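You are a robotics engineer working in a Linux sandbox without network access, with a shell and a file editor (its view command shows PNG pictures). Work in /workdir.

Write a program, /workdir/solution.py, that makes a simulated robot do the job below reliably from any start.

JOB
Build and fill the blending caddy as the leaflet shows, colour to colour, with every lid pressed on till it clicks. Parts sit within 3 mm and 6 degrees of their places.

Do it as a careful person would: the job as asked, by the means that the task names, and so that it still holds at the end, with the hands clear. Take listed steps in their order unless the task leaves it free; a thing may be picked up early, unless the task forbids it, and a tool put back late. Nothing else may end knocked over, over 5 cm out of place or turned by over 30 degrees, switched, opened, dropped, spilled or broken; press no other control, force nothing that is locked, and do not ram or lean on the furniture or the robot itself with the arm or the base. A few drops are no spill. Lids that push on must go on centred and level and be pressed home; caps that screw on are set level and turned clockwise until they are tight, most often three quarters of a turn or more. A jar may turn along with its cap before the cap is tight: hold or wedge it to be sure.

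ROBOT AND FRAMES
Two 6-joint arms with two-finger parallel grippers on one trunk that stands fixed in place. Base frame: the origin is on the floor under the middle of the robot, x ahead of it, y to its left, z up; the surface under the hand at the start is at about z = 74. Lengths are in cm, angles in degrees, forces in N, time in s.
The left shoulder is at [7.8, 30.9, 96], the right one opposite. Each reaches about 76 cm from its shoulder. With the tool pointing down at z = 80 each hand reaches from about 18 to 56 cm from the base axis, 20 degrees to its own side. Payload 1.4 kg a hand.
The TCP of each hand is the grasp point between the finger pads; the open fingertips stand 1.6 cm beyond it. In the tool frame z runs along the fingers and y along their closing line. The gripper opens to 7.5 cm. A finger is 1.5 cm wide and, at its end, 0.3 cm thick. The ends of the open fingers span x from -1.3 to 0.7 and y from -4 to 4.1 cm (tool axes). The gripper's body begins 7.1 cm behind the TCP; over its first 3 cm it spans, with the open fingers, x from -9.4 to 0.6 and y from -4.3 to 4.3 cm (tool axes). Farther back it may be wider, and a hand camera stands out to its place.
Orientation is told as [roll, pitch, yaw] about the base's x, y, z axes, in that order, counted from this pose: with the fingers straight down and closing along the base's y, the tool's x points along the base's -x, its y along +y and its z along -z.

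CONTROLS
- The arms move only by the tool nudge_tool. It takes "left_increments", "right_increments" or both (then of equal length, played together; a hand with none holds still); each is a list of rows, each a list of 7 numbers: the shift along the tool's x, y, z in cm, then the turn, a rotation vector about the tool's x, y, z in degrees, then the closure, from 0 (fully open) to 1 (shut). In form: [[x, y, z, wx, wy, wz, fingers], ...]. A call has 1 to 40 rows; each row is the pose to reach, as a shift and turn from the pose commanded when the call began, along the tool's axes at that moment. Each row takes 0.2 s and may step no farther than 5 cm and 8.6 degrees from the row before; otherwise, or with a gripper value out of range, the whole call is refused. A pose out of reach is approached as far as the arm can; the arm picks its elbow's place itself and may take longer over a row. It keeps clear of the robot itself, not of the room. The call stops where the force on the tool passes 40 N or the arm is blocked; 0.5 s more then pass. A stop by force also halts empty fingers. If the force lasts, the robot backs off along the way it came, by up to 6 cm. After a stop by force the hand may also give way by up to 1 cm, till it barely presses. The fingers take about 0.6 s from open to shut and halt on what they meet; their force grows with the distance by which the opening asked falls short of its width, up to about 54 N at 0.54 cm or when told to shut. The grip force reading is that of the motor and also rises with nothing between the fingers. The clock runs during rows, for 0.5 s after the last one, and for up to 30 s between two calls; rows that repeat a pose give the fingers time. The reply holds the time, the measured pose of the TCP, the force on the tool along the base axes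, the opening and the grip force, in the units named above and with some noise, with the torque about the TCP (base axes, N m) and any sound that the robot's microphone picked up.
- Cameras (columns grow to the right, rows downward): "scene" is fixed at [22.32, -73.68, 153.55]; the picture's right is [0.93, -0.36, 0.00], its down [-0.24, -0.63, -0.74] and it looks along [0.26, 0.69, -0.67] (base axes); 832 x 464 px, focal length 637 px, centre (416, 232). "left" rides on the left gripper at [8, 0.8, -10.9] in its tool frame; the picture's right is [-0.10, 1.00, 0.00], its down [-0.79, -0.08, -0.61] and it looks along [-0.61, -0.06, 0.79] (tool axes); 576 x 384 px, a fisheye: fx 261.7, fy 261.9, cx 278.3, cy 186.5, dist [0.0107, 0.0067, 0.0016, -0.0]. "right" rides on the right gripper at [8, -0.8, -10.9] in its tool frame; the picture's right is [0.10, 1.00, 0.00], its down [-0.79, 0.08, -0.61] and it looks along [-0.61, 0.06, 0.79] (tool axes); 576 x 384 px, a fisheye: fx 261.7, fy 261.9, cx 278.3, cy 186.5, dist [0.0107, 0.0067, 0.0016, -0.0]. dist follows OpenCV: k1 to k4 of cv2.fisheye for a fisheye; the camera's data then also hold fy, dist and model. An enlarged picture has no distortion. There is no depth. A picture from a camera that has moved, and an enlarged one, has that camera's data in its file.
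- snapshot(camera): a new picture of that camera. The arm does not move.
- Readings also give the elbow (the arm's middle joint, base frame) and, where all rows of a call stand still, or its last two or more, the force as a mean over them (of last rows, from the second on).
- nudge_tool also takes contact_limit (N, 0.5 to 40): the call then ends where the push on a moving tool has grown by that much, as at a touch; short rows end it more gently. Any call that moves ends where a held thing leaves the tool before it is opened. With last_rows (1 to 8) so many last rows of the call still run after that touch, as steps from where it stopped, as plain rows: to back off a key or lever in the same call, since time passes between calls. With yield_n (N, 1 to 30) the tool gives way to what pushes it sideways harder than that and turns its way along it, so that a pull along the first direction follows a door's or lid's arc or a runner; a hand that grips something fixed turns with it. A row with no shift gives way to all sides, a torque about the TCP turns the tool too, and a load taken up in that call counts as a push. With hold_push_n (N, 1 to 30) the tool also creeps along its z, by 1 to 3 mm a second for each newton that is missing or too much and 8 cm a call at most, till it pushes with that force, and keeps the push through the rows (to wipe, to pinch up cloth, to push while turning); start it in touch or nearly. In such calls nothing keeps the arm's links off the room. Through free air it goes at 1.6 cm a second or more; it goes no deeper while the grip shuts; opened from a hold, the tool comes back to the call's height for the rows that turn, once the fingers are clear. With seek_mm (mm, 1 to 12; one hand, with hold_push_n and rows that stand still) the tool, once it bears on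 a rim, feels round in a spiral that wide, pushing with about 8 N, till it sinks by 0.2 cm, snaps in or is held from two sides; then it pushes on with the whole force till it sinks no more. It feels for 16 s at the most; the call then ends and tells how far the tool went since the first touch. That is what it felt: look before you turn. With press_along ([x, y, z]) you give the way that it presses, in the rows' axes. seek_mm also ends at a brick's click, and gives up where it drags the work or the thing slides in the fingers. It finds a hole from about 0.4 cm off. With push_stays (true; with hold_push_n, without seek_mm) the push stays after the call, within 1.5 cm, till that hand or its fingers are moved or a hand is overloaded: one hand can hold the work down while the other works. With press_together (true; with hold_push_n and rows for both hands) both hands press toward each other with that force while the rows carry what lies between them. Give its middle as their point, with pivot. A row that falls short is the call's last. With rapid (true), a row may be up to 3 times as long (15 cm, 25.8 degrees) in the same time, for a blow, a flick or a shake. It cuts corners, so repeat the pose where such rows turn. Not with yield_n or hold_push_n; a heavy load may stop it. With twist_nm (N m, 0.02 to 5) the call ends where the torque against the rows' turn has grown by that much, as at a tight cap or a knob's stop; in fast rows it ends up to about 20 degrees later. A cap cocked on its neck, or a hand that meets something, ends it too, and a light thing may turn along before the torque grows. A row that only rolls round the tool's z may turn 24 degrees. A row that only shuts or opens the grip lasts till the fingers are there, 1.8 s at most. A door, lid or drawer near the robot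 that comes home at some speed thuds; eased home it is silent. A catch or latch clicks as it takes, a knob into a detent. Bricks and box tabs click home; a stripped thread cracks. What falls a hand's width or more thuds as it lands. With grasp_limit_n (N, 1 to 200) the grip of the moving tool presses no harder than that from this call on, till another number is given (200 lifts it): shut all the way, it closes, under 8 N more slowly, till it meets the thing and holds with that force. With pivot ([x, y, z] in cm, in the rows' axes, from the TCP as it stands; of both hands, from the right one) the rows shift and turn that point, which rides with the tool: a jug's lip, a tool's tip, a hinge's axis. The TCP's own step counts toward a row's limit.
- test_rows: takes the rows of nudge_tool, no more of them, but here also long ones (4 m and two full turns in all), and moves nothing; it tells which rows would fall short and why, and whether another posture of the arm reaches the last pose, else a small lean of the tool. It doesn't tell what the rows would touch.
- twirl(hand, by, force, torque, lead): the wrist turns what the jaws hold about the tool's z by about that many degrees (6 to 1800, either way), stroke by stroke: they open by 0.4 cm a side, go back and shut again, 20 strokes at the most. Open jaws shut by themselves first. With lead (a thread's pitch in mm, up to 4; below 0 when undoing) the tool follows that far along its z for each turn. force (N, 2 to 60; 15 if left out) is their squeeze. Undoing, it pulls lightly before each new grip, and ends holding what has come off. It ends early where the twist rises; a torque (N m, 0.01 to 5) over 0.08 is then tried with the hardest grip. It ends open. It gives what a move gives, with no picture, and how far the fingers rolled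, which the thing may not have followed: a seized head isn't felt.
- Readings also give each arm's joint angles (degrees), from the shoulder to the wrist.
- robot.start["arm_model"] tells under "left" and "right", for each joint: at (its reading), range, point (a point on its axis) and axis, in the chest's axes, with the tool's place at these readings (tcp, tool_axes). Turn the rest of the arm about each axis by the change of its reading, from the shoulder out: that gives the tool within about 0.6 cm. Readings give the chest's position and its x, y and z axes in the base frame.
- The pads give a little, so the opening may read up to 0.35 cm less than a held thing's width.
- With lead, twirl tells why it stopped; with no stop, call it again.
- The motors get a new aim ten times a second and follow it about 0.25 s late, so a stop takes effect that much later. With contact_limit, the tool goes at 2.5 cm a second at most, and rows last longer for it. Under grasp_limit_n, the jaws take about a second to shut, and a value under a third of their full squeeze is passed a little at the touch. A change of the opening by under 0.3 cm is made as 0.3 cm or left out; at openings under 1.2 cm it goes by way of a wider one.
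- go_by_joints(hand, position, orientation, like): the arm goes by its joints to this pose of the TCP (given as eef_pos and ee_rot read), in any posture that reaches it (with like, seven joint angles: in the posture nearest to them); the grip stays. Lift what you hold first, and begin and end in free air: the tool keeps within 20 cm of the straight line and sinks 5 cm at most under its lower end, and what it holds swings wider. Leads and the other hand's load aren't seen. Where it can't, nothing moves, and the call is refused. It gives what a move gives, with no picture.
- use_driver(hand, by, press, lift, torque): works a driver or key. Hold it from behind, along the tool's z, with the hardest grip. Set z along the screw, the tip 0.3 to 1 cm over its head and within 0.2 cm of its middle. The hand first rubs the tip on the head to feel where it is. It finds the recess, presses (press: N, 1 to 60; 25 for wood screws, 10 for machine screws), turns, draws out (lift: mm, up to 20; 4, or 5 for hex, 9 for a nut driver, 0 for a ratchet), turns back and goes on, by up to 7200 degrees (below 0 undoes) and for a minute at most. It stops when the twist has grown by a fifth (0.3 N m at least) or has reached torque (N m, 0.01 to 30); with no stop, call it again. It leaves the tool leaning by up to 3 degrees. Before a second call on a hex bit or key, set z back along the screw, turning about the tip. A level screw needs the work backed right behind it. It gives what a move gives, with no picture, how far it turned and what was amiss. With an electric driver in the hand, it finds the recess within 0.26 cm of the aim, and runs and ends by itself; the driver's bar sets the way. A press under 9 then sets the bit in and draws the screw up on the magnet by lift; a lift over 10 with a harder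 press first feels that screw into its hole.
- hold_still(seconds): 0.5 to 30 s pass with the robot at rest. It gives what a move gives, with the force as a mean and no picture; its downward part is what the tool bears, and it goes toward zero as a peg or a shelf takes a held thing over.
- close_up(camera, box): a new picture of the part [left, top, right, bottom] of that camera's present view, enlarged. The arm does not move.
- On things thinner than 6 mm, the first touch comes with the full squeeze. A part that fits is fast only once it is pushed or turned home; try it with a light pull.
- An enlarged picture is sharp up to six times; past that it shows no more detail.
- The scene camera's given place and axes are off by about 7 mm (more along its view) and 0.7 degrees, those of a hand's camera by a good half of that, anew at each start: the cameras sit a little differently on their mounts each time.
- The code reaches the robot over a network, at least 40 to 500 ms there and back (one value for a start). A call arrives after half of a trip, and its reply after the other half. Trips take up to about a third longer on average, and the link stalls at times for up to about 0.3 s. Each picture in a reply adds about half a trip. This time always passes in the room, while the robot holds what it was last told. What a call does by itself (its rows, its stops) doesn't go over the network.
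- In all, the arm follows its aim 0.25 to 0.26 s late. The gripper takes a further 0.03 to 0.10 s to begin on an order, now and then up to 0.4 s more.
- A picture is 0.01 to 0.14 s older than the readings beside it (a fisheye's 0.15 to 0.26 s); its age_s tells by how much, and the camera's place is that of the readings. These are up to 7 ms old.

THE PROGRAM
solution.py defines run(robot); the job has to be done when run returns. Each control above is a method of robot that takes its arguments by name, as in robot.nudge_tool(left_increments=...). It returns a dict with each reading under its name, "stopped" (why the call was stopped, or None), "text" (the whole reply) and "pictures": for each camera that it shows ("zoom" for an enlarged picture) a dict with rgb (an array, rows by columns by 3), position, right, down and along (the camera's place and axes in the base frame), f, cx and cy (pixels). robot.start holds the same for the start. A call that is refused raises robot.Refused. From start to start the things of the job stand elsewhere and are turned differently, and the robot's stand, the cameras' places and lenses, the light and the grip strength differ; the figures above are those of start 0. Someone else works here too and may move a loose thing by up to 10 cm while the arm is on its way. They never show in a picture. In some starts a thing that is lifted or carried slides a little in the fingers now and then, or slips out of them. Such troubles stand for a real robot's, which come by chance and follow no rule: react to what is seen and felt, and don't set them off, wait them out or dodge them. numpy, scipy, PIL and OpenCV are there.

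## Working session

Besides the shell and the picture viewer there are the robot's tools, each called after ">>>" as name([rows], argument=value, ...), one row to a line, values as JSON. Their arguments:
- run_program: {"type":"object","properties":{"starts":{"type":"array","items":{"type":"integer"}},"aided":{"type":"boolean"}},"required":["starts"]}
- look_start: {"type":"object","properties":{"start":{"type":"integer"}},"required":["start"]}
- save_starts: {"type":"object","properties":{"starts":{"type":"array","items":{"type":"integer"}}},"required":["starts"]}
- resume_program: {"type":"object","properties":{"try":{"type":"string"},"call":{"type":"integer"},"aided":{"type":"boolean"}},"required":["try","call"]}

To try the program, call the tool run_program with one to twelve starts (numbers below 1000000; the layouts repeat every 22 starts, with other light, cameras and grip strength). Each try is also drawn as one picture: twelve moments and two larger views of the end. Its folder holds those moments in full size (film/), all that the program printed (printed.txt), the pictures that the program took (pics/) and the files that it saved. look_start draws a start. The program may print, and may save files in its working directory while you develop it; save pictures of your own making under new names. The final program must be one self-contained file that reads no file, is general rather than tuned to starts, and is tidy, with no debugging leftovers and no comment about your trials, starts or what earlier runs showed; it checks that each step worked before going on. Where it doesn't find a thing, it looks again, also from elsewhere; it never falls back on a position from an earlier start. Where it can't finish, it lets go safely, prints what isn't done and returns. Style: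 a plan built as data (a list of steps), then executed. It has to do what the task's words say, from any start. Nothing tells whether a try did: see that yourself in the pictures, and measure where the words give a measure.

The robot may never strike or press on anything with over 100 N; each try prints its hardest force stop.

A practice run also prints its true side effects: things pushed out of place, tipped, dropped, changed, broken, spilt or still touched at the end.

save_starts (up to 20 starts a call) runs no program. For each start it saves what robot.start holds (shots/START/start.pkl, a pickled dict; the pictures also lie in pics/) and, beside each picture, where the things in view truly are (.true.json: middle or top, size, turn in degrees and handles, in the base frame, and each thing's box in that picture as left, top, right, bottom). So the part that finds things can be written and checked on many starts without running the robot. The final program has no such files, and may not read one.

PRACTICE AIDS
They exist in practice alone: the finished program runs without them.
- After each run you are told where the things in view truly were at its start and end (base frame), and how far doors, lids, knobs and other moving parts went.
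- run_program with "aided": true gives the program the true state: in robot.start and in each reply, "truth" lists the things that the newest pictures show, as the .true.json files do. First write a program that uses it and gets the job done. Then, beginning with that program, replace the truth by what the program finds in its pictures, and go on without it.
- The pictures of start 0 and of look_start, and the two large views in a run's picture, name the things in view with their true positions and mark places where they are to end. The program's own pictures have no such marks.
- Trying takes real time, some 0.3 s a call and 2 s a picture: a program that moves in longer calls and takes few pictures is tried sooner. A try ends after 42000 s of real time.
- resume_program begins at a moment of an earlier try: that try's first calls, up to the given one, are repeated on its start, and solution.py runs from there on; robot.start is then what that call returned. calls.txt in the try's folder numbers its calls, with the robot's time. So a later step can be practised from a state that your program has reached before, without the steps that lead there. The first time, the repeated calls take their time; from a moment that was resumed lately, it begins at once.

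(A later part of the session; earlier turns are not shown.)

View /workdir/dev/t.png

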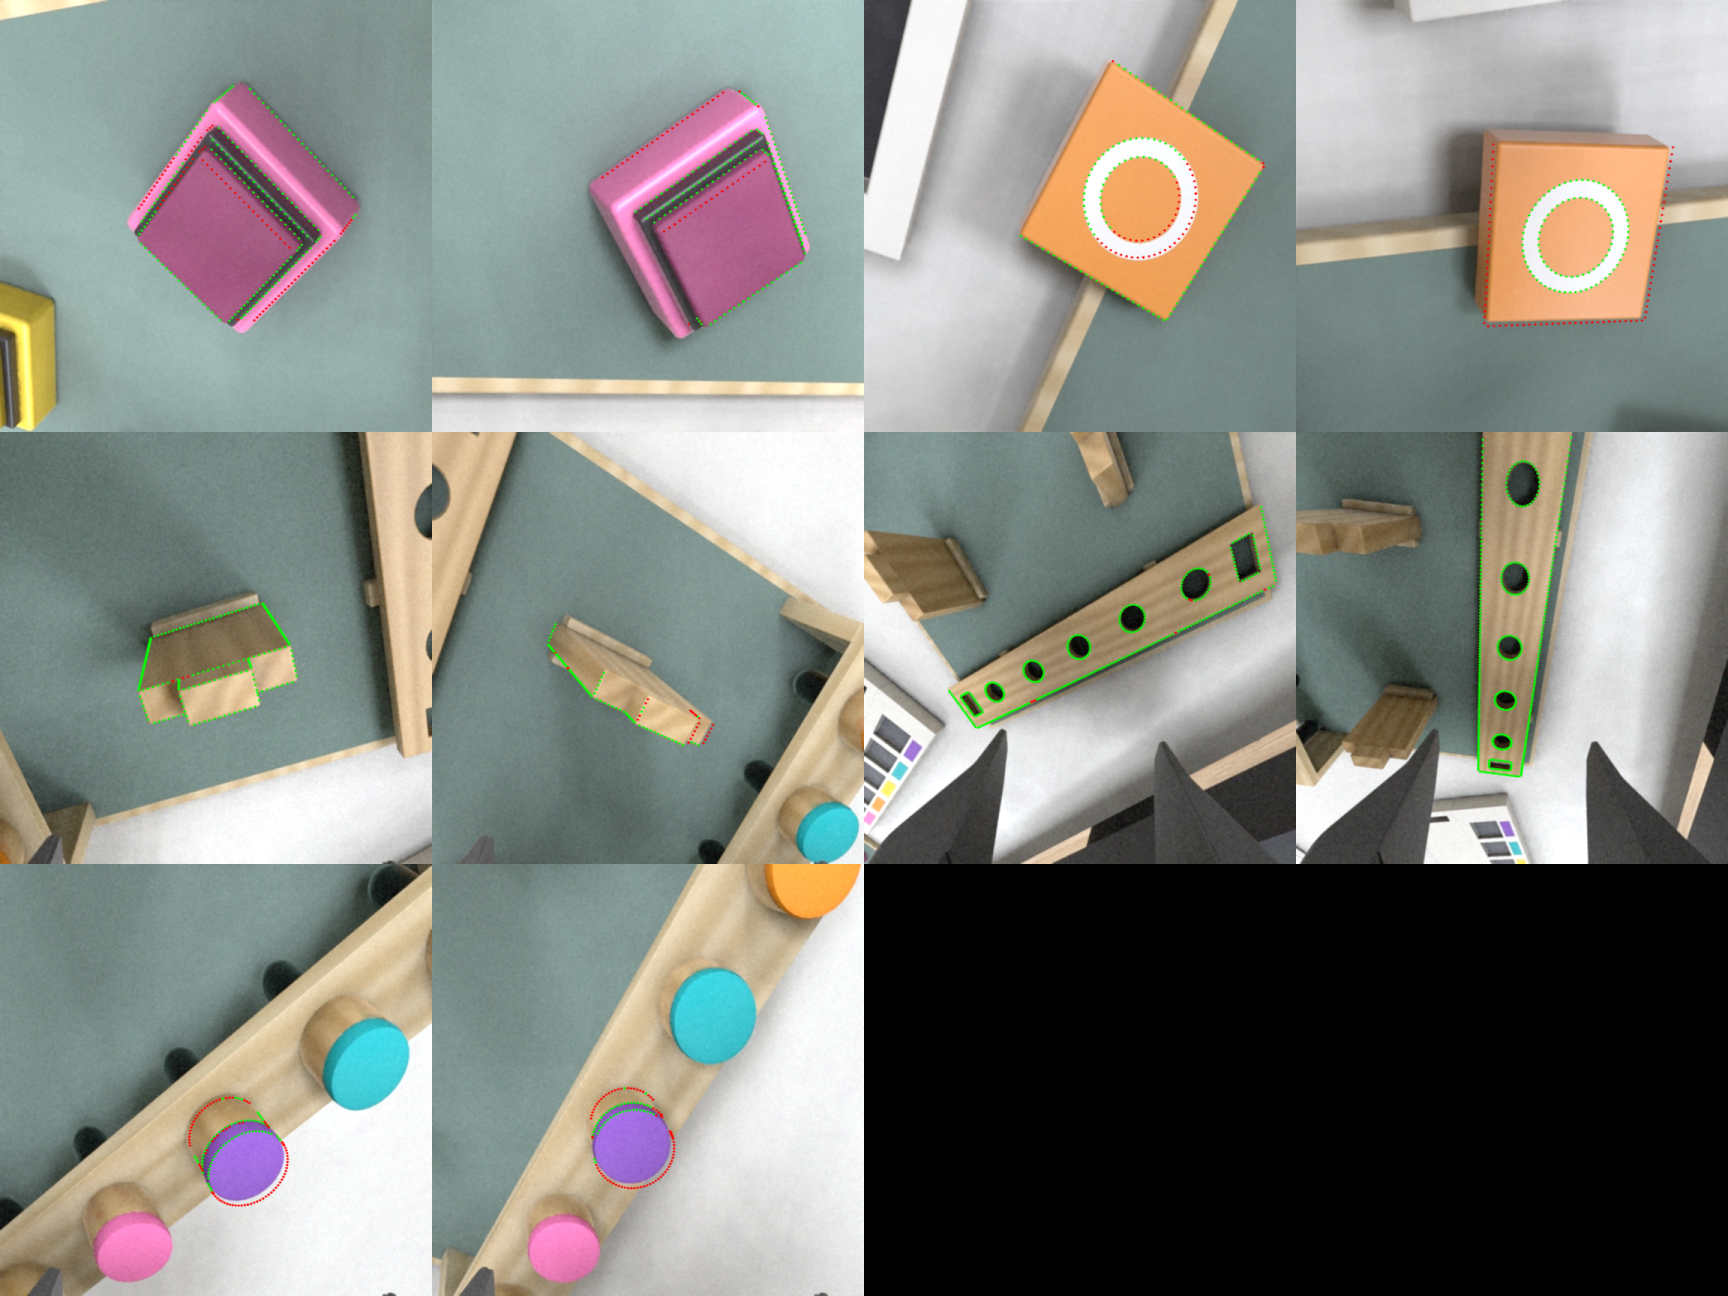

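```bash
cd /workdir; ls -la . src dev runs; wc -l src/* dev/*.py; nproc; free -g
```

```text
.:
total 40
drwxr-xr-x  8 agent agent 4096 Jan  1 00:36 .
drwxr-xr-x 22 root  root  4096 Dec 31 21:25 ..
drwxr-xr-x  2 agent agent 4096 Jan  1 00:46 dev
drwxr-xr-x  2 agent agent 4096 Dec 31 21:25 pics
drwxr-xr-x  9 agent agent 4096 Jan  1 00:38 runs
drwxr-xr-x 22 agent agent 4096 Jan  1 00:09 shots
-rw-r--r--  1 agent agent 6045 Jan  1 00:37 solution.py
drwxr-xr-x  2 agent agent 4096 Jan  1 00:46 src
drwxr-xr-x  3 agent agent 4096 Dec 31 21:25 start0

dev:
total 23228
drwxr-xr-x 2 agent agent    4096 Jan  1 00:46 .
drwxr-xr-x 8 agent agent    4096 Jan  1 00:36 ..
-rw-r--r-- 1 agent agent     460 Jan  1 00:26 a1.py
-rw-r--r-- 1 agent agent    1525 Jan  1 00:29 arm0.py
-rw-r--r-- 1 agent agent 1707834 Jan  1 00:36 c1.pkl
-rw-r--r-- 1 agent agent    3064 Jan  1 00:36 c1.py
-rw-r--r-- 1 agent agent    2165 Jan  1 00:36 c2.py
-rw-r--r-- 1 agent agent    3105 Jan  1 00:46 d1.py
-rw-r--r-- 1 agent agent    1116 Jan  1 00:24 exp1.py
-rw-r--r-- 1 agent agent    1577 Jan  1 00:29 exp2.py
-rw-r--r-- 1 agent agent    2881 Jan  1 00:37 exp3.py
-rw-r--r-- 1 agent agent     423 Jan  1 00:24 k1.py
-rw-r--r-- 1 agent agent     787 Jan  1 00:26 k2.py
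-rw-r--r-- 1 agent agent    1639 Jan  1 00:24 kin.py
-rw-r--r-- 1 agent agent    1259 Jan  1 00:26 lay.py
-rw-r--r-- 1 agent agent    1130 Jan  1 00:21 leaf.py
-rw-r--r-- 1 agent agent 3576413 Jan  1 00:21 leaflet.png
-rw-r--r-- 1 agent agent    1082 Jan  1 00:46 lib.py
-rw-r--r-- 1 agent agent     972 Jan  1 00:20 mont.py
-rw-r--r-- 1 agent agent 3673177 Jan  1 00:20 mont0.png
-rw-r--r-- 1 agent agent 3518471 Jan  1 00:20 mont1.png
-rw-r--r-- 1 agent agent 3553733 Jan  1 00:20 mont2.png
-rw-r--r-- 1 agent agent 1212296 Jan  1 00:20 mont3.png
-rw-r--r-- 1 agent agent     942 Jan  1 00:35 rect.py
-rw-r--r-- 1 agent agent     550 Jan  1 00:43 s3.py
-rw-r--r-- 1 agent agent 2455393 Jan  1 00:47 t.png
-rw-r--r-- 1 agent agent 3984384 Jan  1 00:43 t2.png
-rw-r--r-- 1 agent agent     439 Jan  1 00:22 tile.py
-rw-r--r-- 1 agent agent     650 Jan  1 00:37 top.py
-rw-r--r-- 1 agent agent    1939 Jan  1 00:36 v0.py

runs:
total 36
drwxr-xr-x 9 agent agent 4096 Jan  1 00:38 .
drwxr-xr-x 8 agent agent 4096 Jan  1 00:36 ..
drwxr-xr-x 4 agent agent 4096 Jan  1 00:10 002_start0
drwxr-xr-x 4 agent agent 4096 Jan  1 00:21 003_start15
drwxr-xr-x 4 agent agent 4096 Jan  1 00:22 004_start8
drwxr-xr-x 4 agent agent 4096 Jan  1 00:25 005_start0
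drwxr-xr-x 4 agent agent 4096 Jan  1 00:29 006_start5
drwxr-xr-x 4 agent agent 4096 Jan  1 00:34 007_start5
drwxr-xr-x 4 agent agent 4096 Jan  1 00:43 008_start5

src:
total 36
drwxr-xr-x 2 agent agent  4096 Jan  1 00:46 .
drwxr-xr-x 8 agent agent  4096 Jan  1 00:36 ..
-rw-r--r-- 1 agent agent   725 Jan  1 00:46 00_head.py
-rw-r--r-- 1 agent agent  2745 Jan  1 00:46 10_geometry.py
-rw-r--r-- 1 agent agent  5793 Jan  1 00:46 20_shapes.py
-rw-r--r-- 1 agent agent 10405 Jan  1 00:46 30_vision.py
   27 src/00_head.py
  103 src/10_geometry.py
  115 src/20_shapes.py
  201 src/30_vision.py
    9 dev/a1.py
   31 dev/arm0.py
   50 dev/c1.py
   29 dev/c2.py
   42 dev/d1.py
   27 dev/exp1.py
   32 dev/exp2.py
   51 dev/exp3.py
   10 dev/k1.py
   20 dev/k2.py
   35 dev/kin.py
   19 dev/lay.py
   21 dev/leaf.py
   16 dev/lib.py
   21 dev/mont.py
   17 dev/rect.py
    8 dev/s3.py
   10 dev/tile.py
   11 dev/top.py
   36 dev/v0.py
  941 total
2
               total        used        free      shared  buff/cache   available
Mem:               3           0           3           0           0           3
Swap:              0           0           0
```

```bash
cd /workdir; cat src/00_head.py src/10_geometry.py src/20_shapes.py
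```

```text
"""Builds and fills the blending caddy.

Every part is located by fitting its outline to enlarged hand-camera pictures,
carried to its place, lined up with it by eye and then eased home.
Lengths are in cm, angles in radians unless they pass through rad() or deg().
"""
import heapq
import itertools
import math
from dataclasses import dataclass, field

import cv2
import numpy as np
from scipy.optimize import least_squares
from scipy.spatial import ConvexHull
from scipy.spatial.transform import Rotation

rad, deg, norm = np.radians, np.degrees, np.linalg.norm
X, Y, Z = np.eye(3)
TABLE = 74.0
COLOURS = ("pink", "orange", "yellow", "teal", "purple")


class Trouble(Exception):
    """A step did not go as it should."""


# ---------------------------------------------------------------- geometry

def rot(vector):
    return cv2.Rodrigues(np.asarray(vector, float))[0]


def rotvec(R):
    return Rotation.from_matrix(R).as_rotvec()


def pose(R=None, p=(0, 0, 0)):
    T = np.eye(4)
    T[:3, 3] = p
    if R is not None:
        T[:3, :3] = R
    return T


def shift(p):
    return pose(None, p)


def flat(x, y, z, yaw):
    return pose(rot(Z * yaw), (x, y, z))


def inv(T):
    return pose(T[:3, :3].T, -T[:3, :3].T @ T[:3, 3])


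def apply(T, points):
    return np.asarray(points, float) @ T[:3, :3].T + T[:3, 3]


def unit(v):
    return v / np.maximum(norm(v, axis=-1, keepdims=True), 1e-12)


def wrap(angle):
    return (angle + math.pi) % (2 * math.pi) - math.pi


def yaw_of(T):
    return math.atan2(T[1, 0] - T[0, 1], T[0, 0] + T[1, 1])


def tilt_of(T):
    return math.acos(np.clip(T[2, 2], -1, 1))


def moved(T, step):
    """T shifted by step[:3] and turned about its own origin by step[3:], in outer axes."""
    return pose(rot(step[3:]) @ T[:3, :3], T[:3, 3] + step[:3])


def between(A, B):
    """The step that moved() needs to take A to B."""
    return np.r_[B[:3, 3] - A[:3, 3], rotvec(B[:3, :3] @ A[:3, :3].T)]


def turned(T, turn, about):
    R = rot(turn)
    return pose(R, about - R @ about) @ T


def spread(across, height, tilt, yaw):
    """Standard deviations of a pose; the two angles are given in degrees."""
    return np.array([across, across, height, rad(tilt), rad(tilt), rad(yaw)])


def hull(points):
    """A convex solid as rows (normal, offset) with normal . x + offset <= 0 inside."""
    return np.unique(np.round(ConvexHull(points).equations, 6), axis=0)


def corners(size, centre=(0, 0, 0)):
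    return np.array(list(itertools.product((-0.5, 0.5), repeat=3))) * size + centre


def placed(solids, T):
    return [np.c_[s[:, :3] @ T[:3, :3].T, s[:, 3] - s[:, :3] @ T[:3, :3].T @ T[:3, 3]] for s in solids]


def clearance(points, solids):
    """How far the points stay outside the solids (below zero: inside one)."""
    return min((float((points @ s[:, :3].T + s[:, 3]).max(1).min()) for s in solids), default=99.0)


def hidden(eye, points, solids, grow):
    """Which points lie behind one of the solids, each grown by a margin."""
    rays = points - eye
    end = 1 - max(0.05, 3 * grow) / norm(rays, axis=1)
    result = np.zeros(len(points), bool)
    for solid in solids:
        slope = rays @ solid[:, :3].T
        slope[np.abs(slope) < 1e-9] = 1e-9
        t = (grow - solid[:, :3] @ eye - solid[:, 3]) / slope
        enter = np.maximum(np.where(slope < 0, t, -1e9).max(1), 0)
        leave = np.where(slope > 0, t, 1e9).min(1)
        result |= (enter < leave) & (enter < end)
    return result


# ---------------------------------------------------------------- shapes

STUFFS = COLOURS + ("wood", "mat", "dark", "light", "any")
CORNER, PAINT, ROUND = range(3)


class Shape:
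    """A rigid thing as edge samples to find in pictures and convex solids that hide and block."""

    def __init__(self, spacing=0.2):
        self.spacing = spacing
        self.rows = []
        self.solids = []
        self.vertices = []

    def add(self, point, along, a, b, kind, stuff, radius=0.0, weight=1.0):
        """CORNER: faces a and b meet. PAINT: the stuff on face a ends towards b. ROUND: a flank."""
        self.rows.append([*point, *along, *a, *b, kind, STUFFS.index(stuff), radius, weight])

    def line(self, start, end, *rest, **options):
        start, end = np.asarray(start, float), np.asarray(end, float)
        count = max(2, int(norm(end - start) / self.spacing + 0.3))
        for t in (np.arange(count) + 1) / (count + 1):
            self.add(start + t * (end - start), unit(end - start), *rest, **options)

    def solid(self, points):
        self.solids.append(hull(points))
        self.vertices.append(np.asarray(points, float))

    def sides(self, centre, size):
        """(start, end, outward) of the four sides of a level rectangle."""
        for out, along in ((X, Y), (-X, Y), (Y, X), (-Y, X)):
            half = np.r_[size[:2], 0] / 2
            middle = np.asarray(centre, float) + out * half
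            yield middle - along * half, middle + along * half, out

    def patch(self, centre, size, stuff, face=Z, weight=1.0):
        for start, end, out in self.sides(centre, size):
            self.line(start, end, face, out, PAINT, stuff, weight=weight)

    def seam(self, centre, size, stuff, weight=1.0):
        """The line where the walls of a block end on what lies under it."""
        for start, end, out in self.sides(centre, size):
            self.line(start, end, out, -Z, PAINT, stuff, weight=weight)

    def block(self, centre, size, stuff, radius=0.0, foot=True, weight=1.0):
        centre, core = np.asarray(centre, float), np.asarray(size, float) - 2 * radius
        options = dict(radius=radius, weight=weight)
        for face in (Z, -Z) if foot else (Z,):
            for start, end, out in self.sides(centre + face * core / 2, core):
                self.line(start, end, face, out, CORNER, stuff, **options)
        for a, b in itertools.product((X, -X), (Y, -Y)):
            post = centre + (a + b) * core / 2
            self.line(post - Z * core / 2, post + Z * core / 2, a, b, CORNER, stuff, **options)
        self.solid(corners(core + 1.0 * radius, centre))

    def around(self, centre, radius):
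        """(point, tangent, outward) round a level circle."""
        count = 4 * int(1.6 * radius / self.spacing + 1.3)
        for angle in np.arange(count) * 2 * math.pi / count:
            out = np.array([math.cos(angle), math.sin(angle), 0])
            yield centre + radius * out, np.cross(Z, out), out

    def disc(self, centre, radius, stuff, face=Z, sign=1):
        for point, along, out in self.around(np.asarray(centre, float), radius):
            self.add(point, along, face, sign * out, PAINT, stuff)

    def flank(self, low, high, stuff):
        """Both outlines of an upright cone between two (height, radius) pairs."""
        count = max(2, int((high[0] - low[0]) / self.spacing + 0.3))
        slope = (high[1] - low[1]) / (high[0] - low[0])
        for t in (np.arange(count) + 0.5) / count:
            height, radius = np.add(low, t * np.subtract(high, low))
            for along in (Z, -Z):
                self.add(Z * height, along, Z * slope, Z, ROUND, stuff, radius=radius)

    def drum(self, low, high, radius, stuff):
        for height, face in ((low, -Z), (high, Z)):
            for point, along, out in self.around(Z * height, radius):
                self.add(point, along, face, out, CORNER, stuff)
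        self.flank((low, radius), (high, radius), stuff)
        self.column(low, high, radius)

    def column(self, low, high, radius):
        ring = [rot(Z * k * math.pi / 8) @ X * radius for k in range(16)]
        self.solid([p + Z * height for p in ring for height in (low, high)])

    def done(self):
        self.rows = np.array(self.rows).reshape(-1, 16)
        self.points = np.vstack(self.vertices) if self.vertices else self.rows[:, :3]
        return self

    def outline(self, eye):
        """The edges as seen from eye: point, tangent, outward, stuff, weight, crease, facing."""
        P, D, A, B = (self.rows[:, k:k + 3] for k in (0, 3, 6, 9))
        kind, stuff, radius, weight = self.rows[:, 12:].T
        sight = unit(eye - P)
        a, b = (A * sight).sum(1), (B * sight).sum(1)
        side = unit(np.cross(D, sight))
        corner, paint, curved = kind == CORNER, kind == PAINT, kind == ROUND
        crease = corner & (a > 0) & (b > 0)
        side *= np.where(corner & ((side * (A + B)).sum(1) < 0), -1, 1)[:, None]
        out = np.where(paint[:, None], B, side)
        bulge = np.where(crease[:, None], unit(A + B), side)
        # The outline of a cone lies a little round its flank when it is seen aslant.
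        lean = np.where(curved, np.clip(a / np.maximum(np.sqrt(1 - np.minimum(b * b, 1)), 1e-3), -2, 2), 0)
        toward = unit(sight - b[:, None] * B)
        bulge = bulge * np.sqrt(np.maximum(1 - lean ** 2, 0))[:, None] + toward * lean[:, None]
        D = np.where(curved[:, None], unit(Z + A[:, 2:] * bulge), D)
        facing = np.select([paint, curved], [a > 0.15, np.abs(lean) < 0.8], np.maximum(a, b) > 0.1)
        facing &= ~(crease & ((np.minimum(a, b) < 0.2) | (radius > 0.09)))
        weight = weight * np.where(crease, 0.3, 1)
        return P + radius[:, None] * bulge, D, out, stuff.astype(int), weight, crease, facing
```

```bash
cd /workdir; cat src/30_vision.py dev/lib.py
```

```text
# ---------------------------------------------------------------- pictures

# Hue in degrees, its tolerance, and the range of saturation of each coloured stuff.
TINTS = {"pink": (334, 16, 0.36, 1.1), "orange": (24, 9, 0.68, 1.1), "yellow": (49, 9, 0.66, 1.1),
         "teal": (182, 16, 0.50, 1.1), "purple": (268, 20, 0.36, 1.1), "wood": (33, 11, 0.28, 0.74),
         "mat": (158, 28, 0.10, 0.46)}


def likeness(hsv, stuff):
    """From 0 to 1: how much these colours look like the stuff."""
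    hue, tolerance, least, most = TINTS[stuff]
    off = np.abs((hsv[..., 0] - hue + 180) % 360 - 180)
    return (np.clip(2 - off / tolerance, 0, 1) * np.clip((hsv[..., 1] - least) / 0.1 + 0.7, 0, 1)
            * np.clip((most - hsv[..., 1]) / 0.1 + 0.7, 0, 1) * np.clip(hsv[..., 2] / 0.04 - 1, 0, 1))


def camera_pose(picture):
    u, _, v = np.linalg.svd(np.array([picture["right"], picture["down"], picture["along"]], float).T)
    return pose(u @ v, picture["position"])


def white_of(rgb):
    """The colour of the bare table in a picture that shows much of it."""
    pixels = cv2.blur(rgb.astype(np.float32) / 255, (5, 5))[::4, ::4].reshape(-1, 3)
    white = np.ones(3)
    for limit in (0.3, 0.12, 0.08):
        even = pixels / white
        plain = pixels[np.ptp(even, axis=1) < limit * even.max(1)]
        if len(plain) < 50:
            break
        light = plain.mean(1)
        white = np.median(plain[light >= np.percentile(light, 65)], axis=0)
    return white


class View:
    """An undistorted picture, with the pose of its camera and the solids that ride with the camera."""

    def __init__(self, picture, T, white=None, covers=()):
        self.T, self.eye, self.covers = T, T[:3, 3], list(covers)
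        self.f, self.centre = picture["f"], np.array([picture["cx"], picture["cy"]]) - 0.5
        self.white = white_of(picture["rgb"]) if white is None else white
        image = picture["rgb"].astype(np.float32) * (0.7 / 255 / self.white).astype(np.float32)
        self.image = cv2.GaussianBlur(image, (0, 0), 0.8)
        self.size = np.array(image.shape[1::-1])

    def project(self, points):
        p = (np.asarray(points, float) - self.eye) @ self.T[:3, :3]
        return p[..., :2] / np.maximum(p[..., 2:], 1e-2) * self.f + self.centre

    def on_level(self, pixels, height):
        pixels = np.asarray(pixels, float)
        rays = np.concatenate([(pixels - self.centre) / self.f, np.ones_like(pixels[..., :1])], -1)
        rays = rays @ self.T[:3, :3].T
        return self.eye + rays * (height - self.eye[2]) / np.minimum(rays[..., 2:], -1e-3)

    def sample(self, pixels):
        pixels = np.clip(pixels, -9, 9999).astype(np.float32)
        return cv2.remap(self.image, pixels[..., 0], pixels[..., 1], cv2.INTER_LINEAR,
                         borderMode=cv2.BORDER_REPLICATE)

    def colours(self, points):
        return cv2.cvtColor(self.sample(self.project(points)[None]), cv2.COLOR_RGB2HSV)[0]

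    def shows(self, points, solids=(), margin=4):
        """Which points are in the picture and not behind the hand or one of the solids."""
        points = np.atleast_2d(points)
        pixels = self.project(points)
        seen = ((pixels > margin) & (pixels < self.size - margin)).all(1)
        index = np.flatnonzero(seen)
        seen[index] = ~hidden(self.eye, points[index], [*self.covers, *solids], 0.04)
        return seen

    def blobs(self, stuff, height):
        """(place on that level, area in square cm) of each patch of the stuff."""
        hsv = cv2.cvtColor(cv2.GaussianBlur(self.image, (0, 0), 0.8), cv2.COLOR_RGB2HSV)
        mask = cv2.morphologyEx((likeness(hsv, stuff) > 0.6).astype(np.uint8), cv2.MORPH_OPEN, np.ones((3, 3)))
        mask = cv2.morphologyEx(mask, cv2.MORPH_CLOSE, np.ones((3, 3)))
        found = []
        for contour in cv2.findContours(mask, cv2.RETR_EXTERNAL, cv2.CHAIN_APPROX_SIMPLE)[0]:
            if cv2.contourArea(contour) > 15:
                points = self.on_level(cv2.convexHull(contour)[:, 0], height)
                moments = cv2.moments(points[:, :2].astype(np.float32))
                if moments["m00"] > 0.5 and norm(points - self.eye, axis=1).max() < 4 * (self.eye[2] - height):
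                    middle = np.array([moments["m10"], moments["m01"]]) / moments["m00"]
                    found.append((np.r_[middle, height], moments["m00"]))
        return found


@dataclass
class Fit:
    """A fitted pose, the share of its visible edges that were found, and their number."""
    T: np.ndarray
    share: float = 0.0
    count: float = 0.0
    information: np.ndarray = field(default_factory=lambda: np.zeros((6, 6)))

    def good(self, share=0.6, count=25):
        return self.share >= share and self.count >= count


def edge_table(view, pixels, normals, stuffs, creases, reach):
    """Along each normal: where the edges are and how much each looks like the one expected."""
    steps = np.arange(-reach - 3, reach + 4)
    line = pixels[:, None] + steps[None, :, None] * normals[:, None]
    across = normals[:, None, ::-1] * (2, -2)
    profile = (view.sample(line - across) + view.sample(line) + view.sample(line + across)) / 3
    slope = norm(profile[:, 4:-2] - profile[:, 2:-4], axis=2)
    before = norm(profile[:, 3:-3] - profile[:, 1:-5], axis=2)
    after = norm(profile[:, 5:-1] - profile[:, 3:-3], axis=2)
    peak = (slope > before) & (slope >= after)
    place = steps[3:-3] + np.where(peak, 0.5 * (before - after) / np.minimum(before - 2 * slope + after, -1e-9), 0)
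    strength = np.clip((slope / (profile[:, 3:-3].mean(2) + 0.15) - 0.035) / 0.12, 0, 1) * peak
    hsv = cv2.cvtColor(cv2.blur(profile, (3, 1)), cv2.COLOR_RGB2HSV)
    for index in np.unique(stuffs):
        rows, stuff = stuffs == index, STUFFS[index]
        inner, outer = hsv[rows, :-6], hsv[rows, 6:]
        if stuff in TINTS:
            inner, outer = likeness(inner, stuff), likeness(outer, stuff)
            strength[rows] *= np.where(creases[rows, None], inner * outer, inner * (1 - 0.5 * outer))
        elif stuff == "dark":
            strength[rows] *= inner[..., 2] < outer[..., 2]
        elif stuff == "light":
            strength[rows] *= (inner[..., 1] < outer[..., 1] - 0.12)
    return place, strength


def visible_edges(view, shape, T, solids):
    eye = apply(inv(T), view.eye)
    P, D, out, stuffs, weights, creases, seen = shape.outline(eye)
    index = np.flatnonzero(seen)
    index = index[~hidden(eye, P[index], shape.solids, -0.01)]
    index = index[view.shows(apply(T, P[index]), solids)]
    points = apply(T, P[index])
    pixels = view.project(points)
    tangents = unit(view.project(points + 0.01 * D[index] @ T[:3, :3].T) - pixels)
    normals = tangents[:, ::-1] * (1, -1)
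    outward = view.project(points + 0.01 * out[index] @ T[:3, :3].T) - pixels
    normals *= np.where((normals * outward).sum(1) < 0, -1, 1)[:, None]
    return index, points, pixels, normals, stuffs[index], weights[index], creases[index]


def edge_jacobian(view, points, normals, origin):
    """How far each edge moves along its normal, in pixels, per step of the pose."""
    p = (points - view.eye) @ view.T[:3, :3]
    g = np.c_[normals, -(normals * p[:, :2]).sum(1) / p[:, 2]] * view.f / p[:, 2:] @ view.T[:3, :3].T
    return np.c_[g, np.cross(points - origin, g)]


def best_step(J, weights, strength, centre, sigma, blur):
    """The step of the pose that puts most edges on edges, by a narrowing random search."""
    reach = strength.shape[1] // 2
    table = np.zeros_like(strength, np.float32)
    for offset in range(-int(2 * blur), int(2 * blur) + 1):
        np.maximum(table, np.roll(strength, offset, 1) * math.exp(-0.5 * (offset / blur) ** 2), out=table)
    table[:, [0, -1]] = 0
    table *= weights[:, None]
    rows, random = np.arange(len(J)), np.random.default_rng(len(J))
    steps = random.normal(size=(1500, 6)) * sigma * np.linspace(0, 1.2, 1500)[:, None]
    for _ in range(5):
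        score = table[rows, np.clip(np.rint(steps @ J.T).astype(int) + reach, 0, 2 * reach)].sum(1)
        score = score / weights.sum() - 0.003 * (((steps - centre) / sigma) ** 2).sum(1)
        best = steps[np.argsort(-score)[:24]]
        parents = best[np.minimum(random.integers(24, size=300), random.integers(24, size=300))]
        mixed = best[random.integers(24, size=300)] - best[random.integers(24, size=300)]
        steps = np.vstack([best, parents + 0.5 * mixed + 0.06 * sigma * random.normal(size=(300, 6))])
    return best[0]


def fit(view, shape, guess, sigma, solids=(), search=True):
    """The pose near the guess at which the shape's edges lie on those of the picture."""
    T, result, scale = guess, Fit(guess), None
    for stage in range(0 if search else 2, 5):
        index, points, pixels, normals, stuffs, weights, creases = visible_edges(view, shape, T, solids)
        if len(index) < 10:
            return Fit(guess)
        J = edge_jacobian(view, points, normals, T[:3, 3])
        centre = between(T, guess)
        wander = np.median(norm(J * sigma, axis=1))
        reach = int(np.clip(wander * (3, 1.2, 0, 0, 0)[stage], (8, 8, 7, 4, 4)[stage], 90))
        place, strength = edge_table(view, pixels, normals, stuffs, creases, reach)
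        step, rows = np.zeros(6), np.arange(len(J))
        scale = (np.clip(wander / 5, 1.5, 5), np.clip(wander / 10, 1.2, 3), 1.5, 0.8, 0.6)[stage]
        if stage < 2:
            few = slice(None, None, 1 + len(J) // 220)
            step = best_step(J[few], weights[few], strength[few], centre, sigma * (1, 0.4)[stage], scale)
        for _ in range(5):
            miss = place - (J @ step)[:, None]
            pick = (strength * np.exp(-miss ** 2 / (8 * scale ** 2))).argmax(1)
            miss, found = miss[rows, pick], strength[rows, pick]
            trust = weights * found / (1 + (miss / scale) ** 2) ** 2 / (2 * scale) ** 2
            information = (J * trust[:, None]).T @ J
            step = step + np.linalg.solve(information + np.diag(sigma ** -2.0),
                                          J.T @ (trust * miss) + (centre - step) / sigma ** 2)
        T = moved(T, step)
        hits = weights * np.minimum(2.5 * found, 1) * (np.abs(miss) < max(1.3, view.f / 600))
        result = Fit(T, hits.sum() / weights.sum(), hits.sum(), information)
        result.debug = (index, pixels + normals * place[rows, pick][:, None], normals, trust, hits / weights)
    return result


import glob,pickle,sys,json,time
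for _f in sorted(glob.glob('/workdir/src/[0-9]*.py')): exec(compile(open(_f).read(),_f,'exec'))
np.set_printoptions(precision=3,suppress=True,linewidth=180)
def draw(view,fits,solids=()):
    im=np.clip(255*(np.maximum(view.image,0)/max(0.5,np.percentile(view.image,99)))**0.75,0,255).astype('u1')[:,:,::-1].copy()
    for shape,f in fits:
        idx,P,px,*_=visible_edges(view,shape,f.T,solids)
        hit=dict(zip(f.debug[0],f.debug[4])) if hasattr(f,'debug') else {}
        for i,p in zip(idx,px): cv2.circle(im,(int(p[0]*8),int(p[1]*8)),8,(0,255,0) if hit.get(i,0)>0.5 else (0,0,255),-1,cv2.LINE_AA,3)
    return im
def sheet(ims,n,name='/workdir/dev/t.png',k=1.0):
    ims=[cv2.resize(i,None,fx=k,fy=k,interpolation=cv2.INTER_AREA) for i in ims]
    h=max(i.shape[0] for i in ims); w=max(i.shape[1] for i in ims); M=np.zeros((h*((len(ims)+n-1)//n),w*n,3),'u1')
    for j,i in enumerate(ims): M[j//n*h:j//n*h+i.shape[0],j%n*w:j%n*w+i.shape[1]]=i
    cv2.imwrite(name,M)
def label(im,t): cv2.putText(im,t,(5,22),0,.7,(0,255,255),2); return im
```

```bash
cd /workdir; cat dev/kin.py dev/arm0.py dev/exp3.py; cat dev/d1.py
```

```text
import numpy as np
from scipy.spatial.transform import Rotation as Rot
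R0=np.diag([-1.,1,-1])
def rv(v): return Rot.from_rotvec(v).as_matrix()
def pose(R=None,p=(0,0,0)):
    T=np.eye(4); T[:3,3]=p
    if R is not None: T[:3,:3]=R
    return T
def from_rpy(p,rpy): return pose(Rot.from_euler('xyz',rpy,degrees=True).as_matrix()@R0,p)
def to_rpy(T): return Rot.from_matrix(T[:3,:3]@R0).as_euler('xyz',degrees=True)
IDX=[0,1,3,4,5,6]
class Kin:
    def __init__(s,m,chest=(0,0,96.)):
        s.q0=np.radians(np.array(m['at'])[IDX]); s.lim=np.radians(np.array(m['range'])[IDX])
        s.pt=np.array(m['point'])[IDX]+chest; a=np.array(m['axis'])[IDX]; s.ax=a/np.linalg.norm(a,axis=1)[:,None]
        U,_,V=np.linalg.svd(np.array(m['tool_axes']).T); s.T0=pose(U@V,np.array(m['tcp'])+chest)
    def fk(s,q,jac=False):
        T=np.eye(4); P=[];A=[]
        for i in range(6):
            P.append(T[:3,:3]@s.pt[i]+T[:3,3]); A.append(T[:3,:3]@s.ax[i])
            R=rv(s.ax[i]*(q[i]-s.q0[i])); T=T@pose(R,s.pt[i]-R@s.pt[i])
        T=T@s.T0
        if not jac: return T
        P=np.array(P);A=np.array(A)
        return T,np.vstack([np.cross(A,T[:3,3]-P).T,A.T]),P,A
    def ik(s,T,q):
        q=np.array(q,float)
        for it in range(60):
            F,J,_,_=s.fk(q,True)
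            e=np.r_[T[:3,3]-F[:3,3],Rot.from_matrix(T[:3,:3]@F[:3,:3].T).as_rotvec()]
            W=np.array([1,1,1,20,20,20.]); e=e*W; J=J*W[:,None]
            if np.linalg.norm(e)<1e-4: break
            d=np.linalg.solve(J.T@J+1e-1*np.eye(6),J.T@e); d*=min(1,0.3/np.abs(d).max())
            q=np.clip(q+d,s.lim[:,0],s.lim[:,1])
        return q,np.linalg.norm(e)

def inv(T): return pose(T[:3,:3].T,-T[:3,:3].T@T[:3,3])
def logr(R): return Rot.from_matrix(R).as_rotvec()
class Arm0:
    def __init__(s,robot,h):
        s.r=robot; s.h=h; s.K=Kin(robot.start['arm_model'][h]); s.read(robot.start); s.C=s.T.copy(); s.g=0.
    def read(s,r):
        s.last=r; s.T=from_rpy(r[s.h+'_eef_pos'],r[s.h+'_ee_rot']); s.q=np.radians(np.array(r[s.h+'_joint angles'])[IDX])
    def play(s,Ts,**kw):
        for k in range(0,len(Ts),40):
            I=inv(s.C); rows=[]
            for T in Ts[k:k+40]:
                D=I@T; rows.append([float(x) for x in (*D[:3,3],*np.degrees(logr(D[:3,:3])),s.g)])
            r=s.r.nudge_tool(**{s.h+'_increments':rows},**kw); s.read(r); s.C=T.copy()
            if r['stopped']: print('STOP',r['stopped']); s.C=s.T.copy(); break
        return r
    def goq(s,q,hold=3):
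        q0,_=s.K.ik(s.C,s.q); n=1
        while True:
            Ts=[s.K.fk(q0+(q-q0)*i/n) for i in range(n+1)]
            if all(np.linalg.norm(a[:3,3]-b[:3,3])<3 and np.linalg.norm(logr(a[:3,:3].T@b[:3,:3]))<0.13 for a,b in zip(Ts,Ts[1:])): break
            n+=1
        return s.play(Ts[1:]+[Ts[-1]]*hold)
    def go(s,T,hold=3):
        q,e=s.K.ik(T,np.radians([0,40,70,60,90,0])); assert e<0.01
        return s.goq(q,hold)
    def line(s,d,step=1.,hold=0,**kw):
        n=max(1,int(np.ceil(np.linalg.norm(d)/step)))
        Ts=[pose(None,np.array(d)*i/n)@s.C for i in range(1,n+1)]
        return s.play(Ts+[Ts[-1]]*hold,**kw)
    def park(s): s.goq(np.radians([-30,5,100,70,90,0]))

import pickle, time, os
CAM={'left':np.array([8,.8,-10.9]),'right':np.array([8,-.8,-10.9])}
def run(robot):
    log=[]
    A={h:Arm0(robot,h) for h in('left','right')}
    things=robot.start['truth']
    def get(n): return [t for t in things if t['name']==n][0]
    base=get('caddy base')
    B=pose(rv([0,0,np.radians(base['yaw'])]),base['centre'])
    rng=np.random.default_rng(0)
    for a in A.values(): a.park()
    for h,names in (('right',['wooden upright','tool rail','purple mini blender']),('left',['pink ink cube','yellow ink cube','orange lid'])):
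        sh=np.array([6,30 if h=='left' else -30]); K=A[h].K; a=A[h]
        a.go(from_rpy([30,0,92],[0,-10,30 if h=='right' else -30]))
        a.go(from_rpy([27,0,80],[0,0,75 if h=='right' else -75]))
        for g in (0,0.3,0.56,0.85,1):
            a.g=g; r=a.play([a.C]*6)
            for box in ([130,100,430,384],[200,120,360,280]):
                z=robot.close_up(camera=h,box=box)
                log.append((h,'finger',{k:v for k,v in r.items() if k!='pictures'},z['pictures']['zoom']))
        a.g=0; a.line([0,0,12])
        for name in names:
          t=get(name); n=0
          while n<8:
            yaw=rng.uniform(-110,110); p=np.array(t['centre'],float)
            b=np.arctan2(*(p[:2]-sh)[::-1]); tilt=np.radians(rng.uniform(-20,25))
            T=pose(rv(np.array([np.sin(b),-np.cos(b),0])*tilt)@rv([0,0,b+np.radians(yaw)])@R0,p)
            dist=rng.uniform(16,19)+(6 if h=='right' else 0)
            T=T@pose(None,-(CAM[h]+dist*np.array([-0.3,0,0.95])))
            q,e=K.ik(T,np.radians([0,40,70,60,90,0]))
            if e>0.01 or np.min(np.r_[q-K.lim[:,0],K.lim[:,1]-q])<0.05 or q[2]<0.4 or T[2,3]<(87 if h=='right' else 80.5): continue
            r=a.goq(q,5)
            w=140 if 'rail' in name else 75 if h=='right' else 55
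            z=robot.close_up(camera=h,box=[278-w,max(0,96-w),278+w,96+w])
            log.append((h,t,{k:v for k,v in r.items() if k!='pictures'},z['pictures']['zoom'])); n+=1
        a.park()
    pickle.dump(log,open('log.pkl','wb'))
    p=(B@[0,-2.9,1,1])[:3]; a=A['left']; a.g=0
    a.go(from_rpy(p+[0,0,5],[0,0,base['yaw']+90]))
    r=a.line([0,0,-6],0.3,contact_limit=6); print(r['left_eef_pos'])
    r=a.line([0,0,0.1],hold=2); a.g=1; r=a.play([a.C]*6); print(r['left_eef_pos'],r['left_finger_gap'],r['left_grasp_force'])
    robot.snapshot(camera='left')
    for k in range(4):
        r=a.line([-3,0,0],0.5); print(r['left_eef_pos'],r['left_ee_rot'],r['left_wrist_force'],r['left_finger_gap'],r['stopped'])
    for k in range(4):
        r=a.play([a.C@pose(rv([0,0,np.radians(2*i)])) for i in range(1,7)]); print(r['left_eef_pos'],r['left_ee_rot'],r['left_wrist_force'],r['left_wrist_torque'],r['left_finger_gap'],r['stopped'])
    robot.snapshot(camera='left')
    a.g=0; a.play([a.C]*5)
    r=a.line([0,0,8]); a.park()
    robot.snapshot(camera='scene')
from lib import *
def cube(c,p):
    s=Shape(0.12)
    s.block((0,0,p['h']/2),(3.3,3.3,p['h']),c,radius=p['r'])
    s.block((0,0,(p['nh']+p['h']-.2)/2),(p['nw'],p['nw'],p['nh']-p['h']+.2),'dark',radius=p['nr'],foot=False); s.seam((0,0,p['h']),(p['nw'],p['nw']),'dark')
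    s.block((0,0,(p['ph']+p['nh']-.1)/2),(p['pw'],p['pw'],p['ph']-p['nh']+.1),c,radius=p['pr'],foot=False); s.seam((0,0,p['nh']),(p['pw'],p['pw']),c)
    return s.done()
def lid(c,p):
    s=Shape(0.12); s.block((0,0,p['h']/2),(3.3,3.3,p['h']),c,radius=p['r'])
    s.disc((0,0,p['h']+p['z']),p['ro'],'light'); s.disc((0,0,p['h']+p['z']),p['ri'],'light',sign=-1); return s.done()
def upright(c,p):
    s=Shape(0.15); s.block((0,0,p['h']/2),(p['t'],4.4,p['h']),'wood'); s.block((0,0,(8.8+p['h'])/2),(p['tt'],p['tw'],8.8-p['h']),'wood',foot=False); return s.done()
def rail(c,p):
    s=Shape(0.2); s.block((0,0,p['h']/2),(24.8,p['w'],p['h']),'wood')
    for k in range(-2,3): s.disc((k*p['p'],0,p['h']),p['r'],'dark')
    for k in (-1,1): s.patch((k*p['mx'],0,p['h']),(p['mt'],p['mw']),'dark')
    return s.done()
def blender(c,p):
    s=Shape(0.12); s.drum(7.5-p['ch'],7.5,1.35,c); s.drum(7.5-p['hh'],7.5-p['ch'],p['r'],'wood'); return s.done()
cfg={'cube':(cube,dict(h=1.3,r=.15,nh=1.7,nw=2.8,nr=.06,ph=2.1,pw=2.5,pr=.06)),'lid':(lid,dict(h=1.1,r=.07,z=.01,ro=1.0,ri=.7)),
 'upright':(upright,dict(h=7.7,t=1.0,tt=1.0,tw=2.0)),'rail':(rail,dict(h=1.,w=4.2,p=4.2,r=.9,mx=11.2,mt=1.2,mw=2.2)),'blender':(blender,dict(ch=.7,hh=2.3,r=1.3))}
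log=pickle.load(open('../runs/008_start5/log.pkl','rb'))
white={h:white_of(log[i][3]['rgb']) for h,i in(('right',0),('left',34))}; print(white)
ims=[]
for kind,(mk,p) in cfg.items():
    L=[l for l in log if l[1]!='finger' and l[1]['name'].endswith(kind)]; V=[View(l[3],camera_pose(l[3]),white[l[0]]) for l in L]; Ts=[]
    for l,v in zip(L,V):
        t=l[1]; c=t['name'].split()[0]; T=flat(*t['centre'][:2],t['foot_top_z'][0],rad(t['yaw']))
        if l[0]=='right': T=shift([0.9,0.3,0])@T
        fs=[fit(v,mk(c,p),shift([dx,dy,0])@T,spread(.5,.3,1.5,2)) for dx in(-.7,0,.7) for dy in(-.7,0,.7)]; Ts.append(max(fs,key=lambda f:f.count).T)
    for it in range(5):
        n=len(p); A=np.eye(n)*100; b=np.zeros(n); out=[]
        for j,(l,v) in enumerate(zip(L,V)):
            c=l[1]['name'].split()[0]; s=mk(c,p); f=fit(v,s,Ts[j],spread(.3,.2,1,2),search=it<2); Ts[j]=f.T; out.append((s,f))
            if f.share<.35: continue
            i,m,nr,W,_=f.debug; eye=apply(inv(f.T),v.eye); P0=s.outline(eye)[0][i]; P=apply(f.T,P0); J=edge_jacobian(v,P,nr,f.T[:3,3]); r=((m-v.project(P))*nr).sum(1)
            K=np.array([(J[:,:3]*(((mk(c,{**p,k:p[k]+1e-6}).outline(eye)[0][i]-P0)/1e-6)@f.T[:3,:3].T)).sum(1) for k in p]).T; w=np.sqrt(W)[:,None]
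            Q,_=np.linalg.qr(J*w); K=K*w; K-=Q@(Q.T@K); A+=K.T@K; b+=K.T@(r*w[:,0])
        p={k:v+d for (k,v),d in zip(p.items(),np.linalg.solve(A,b))}
    print(kind,{k:round(float(v),3) for k,v in p.items()},np.sqrt(np.diag(np.linalg.inv(A))),np.array([f.share for s,f in out]))
    ims+=[draw(v,[o]) for v,o in list(zip(V,out))[:2]]
sheet(ims,4,k=.75)
```

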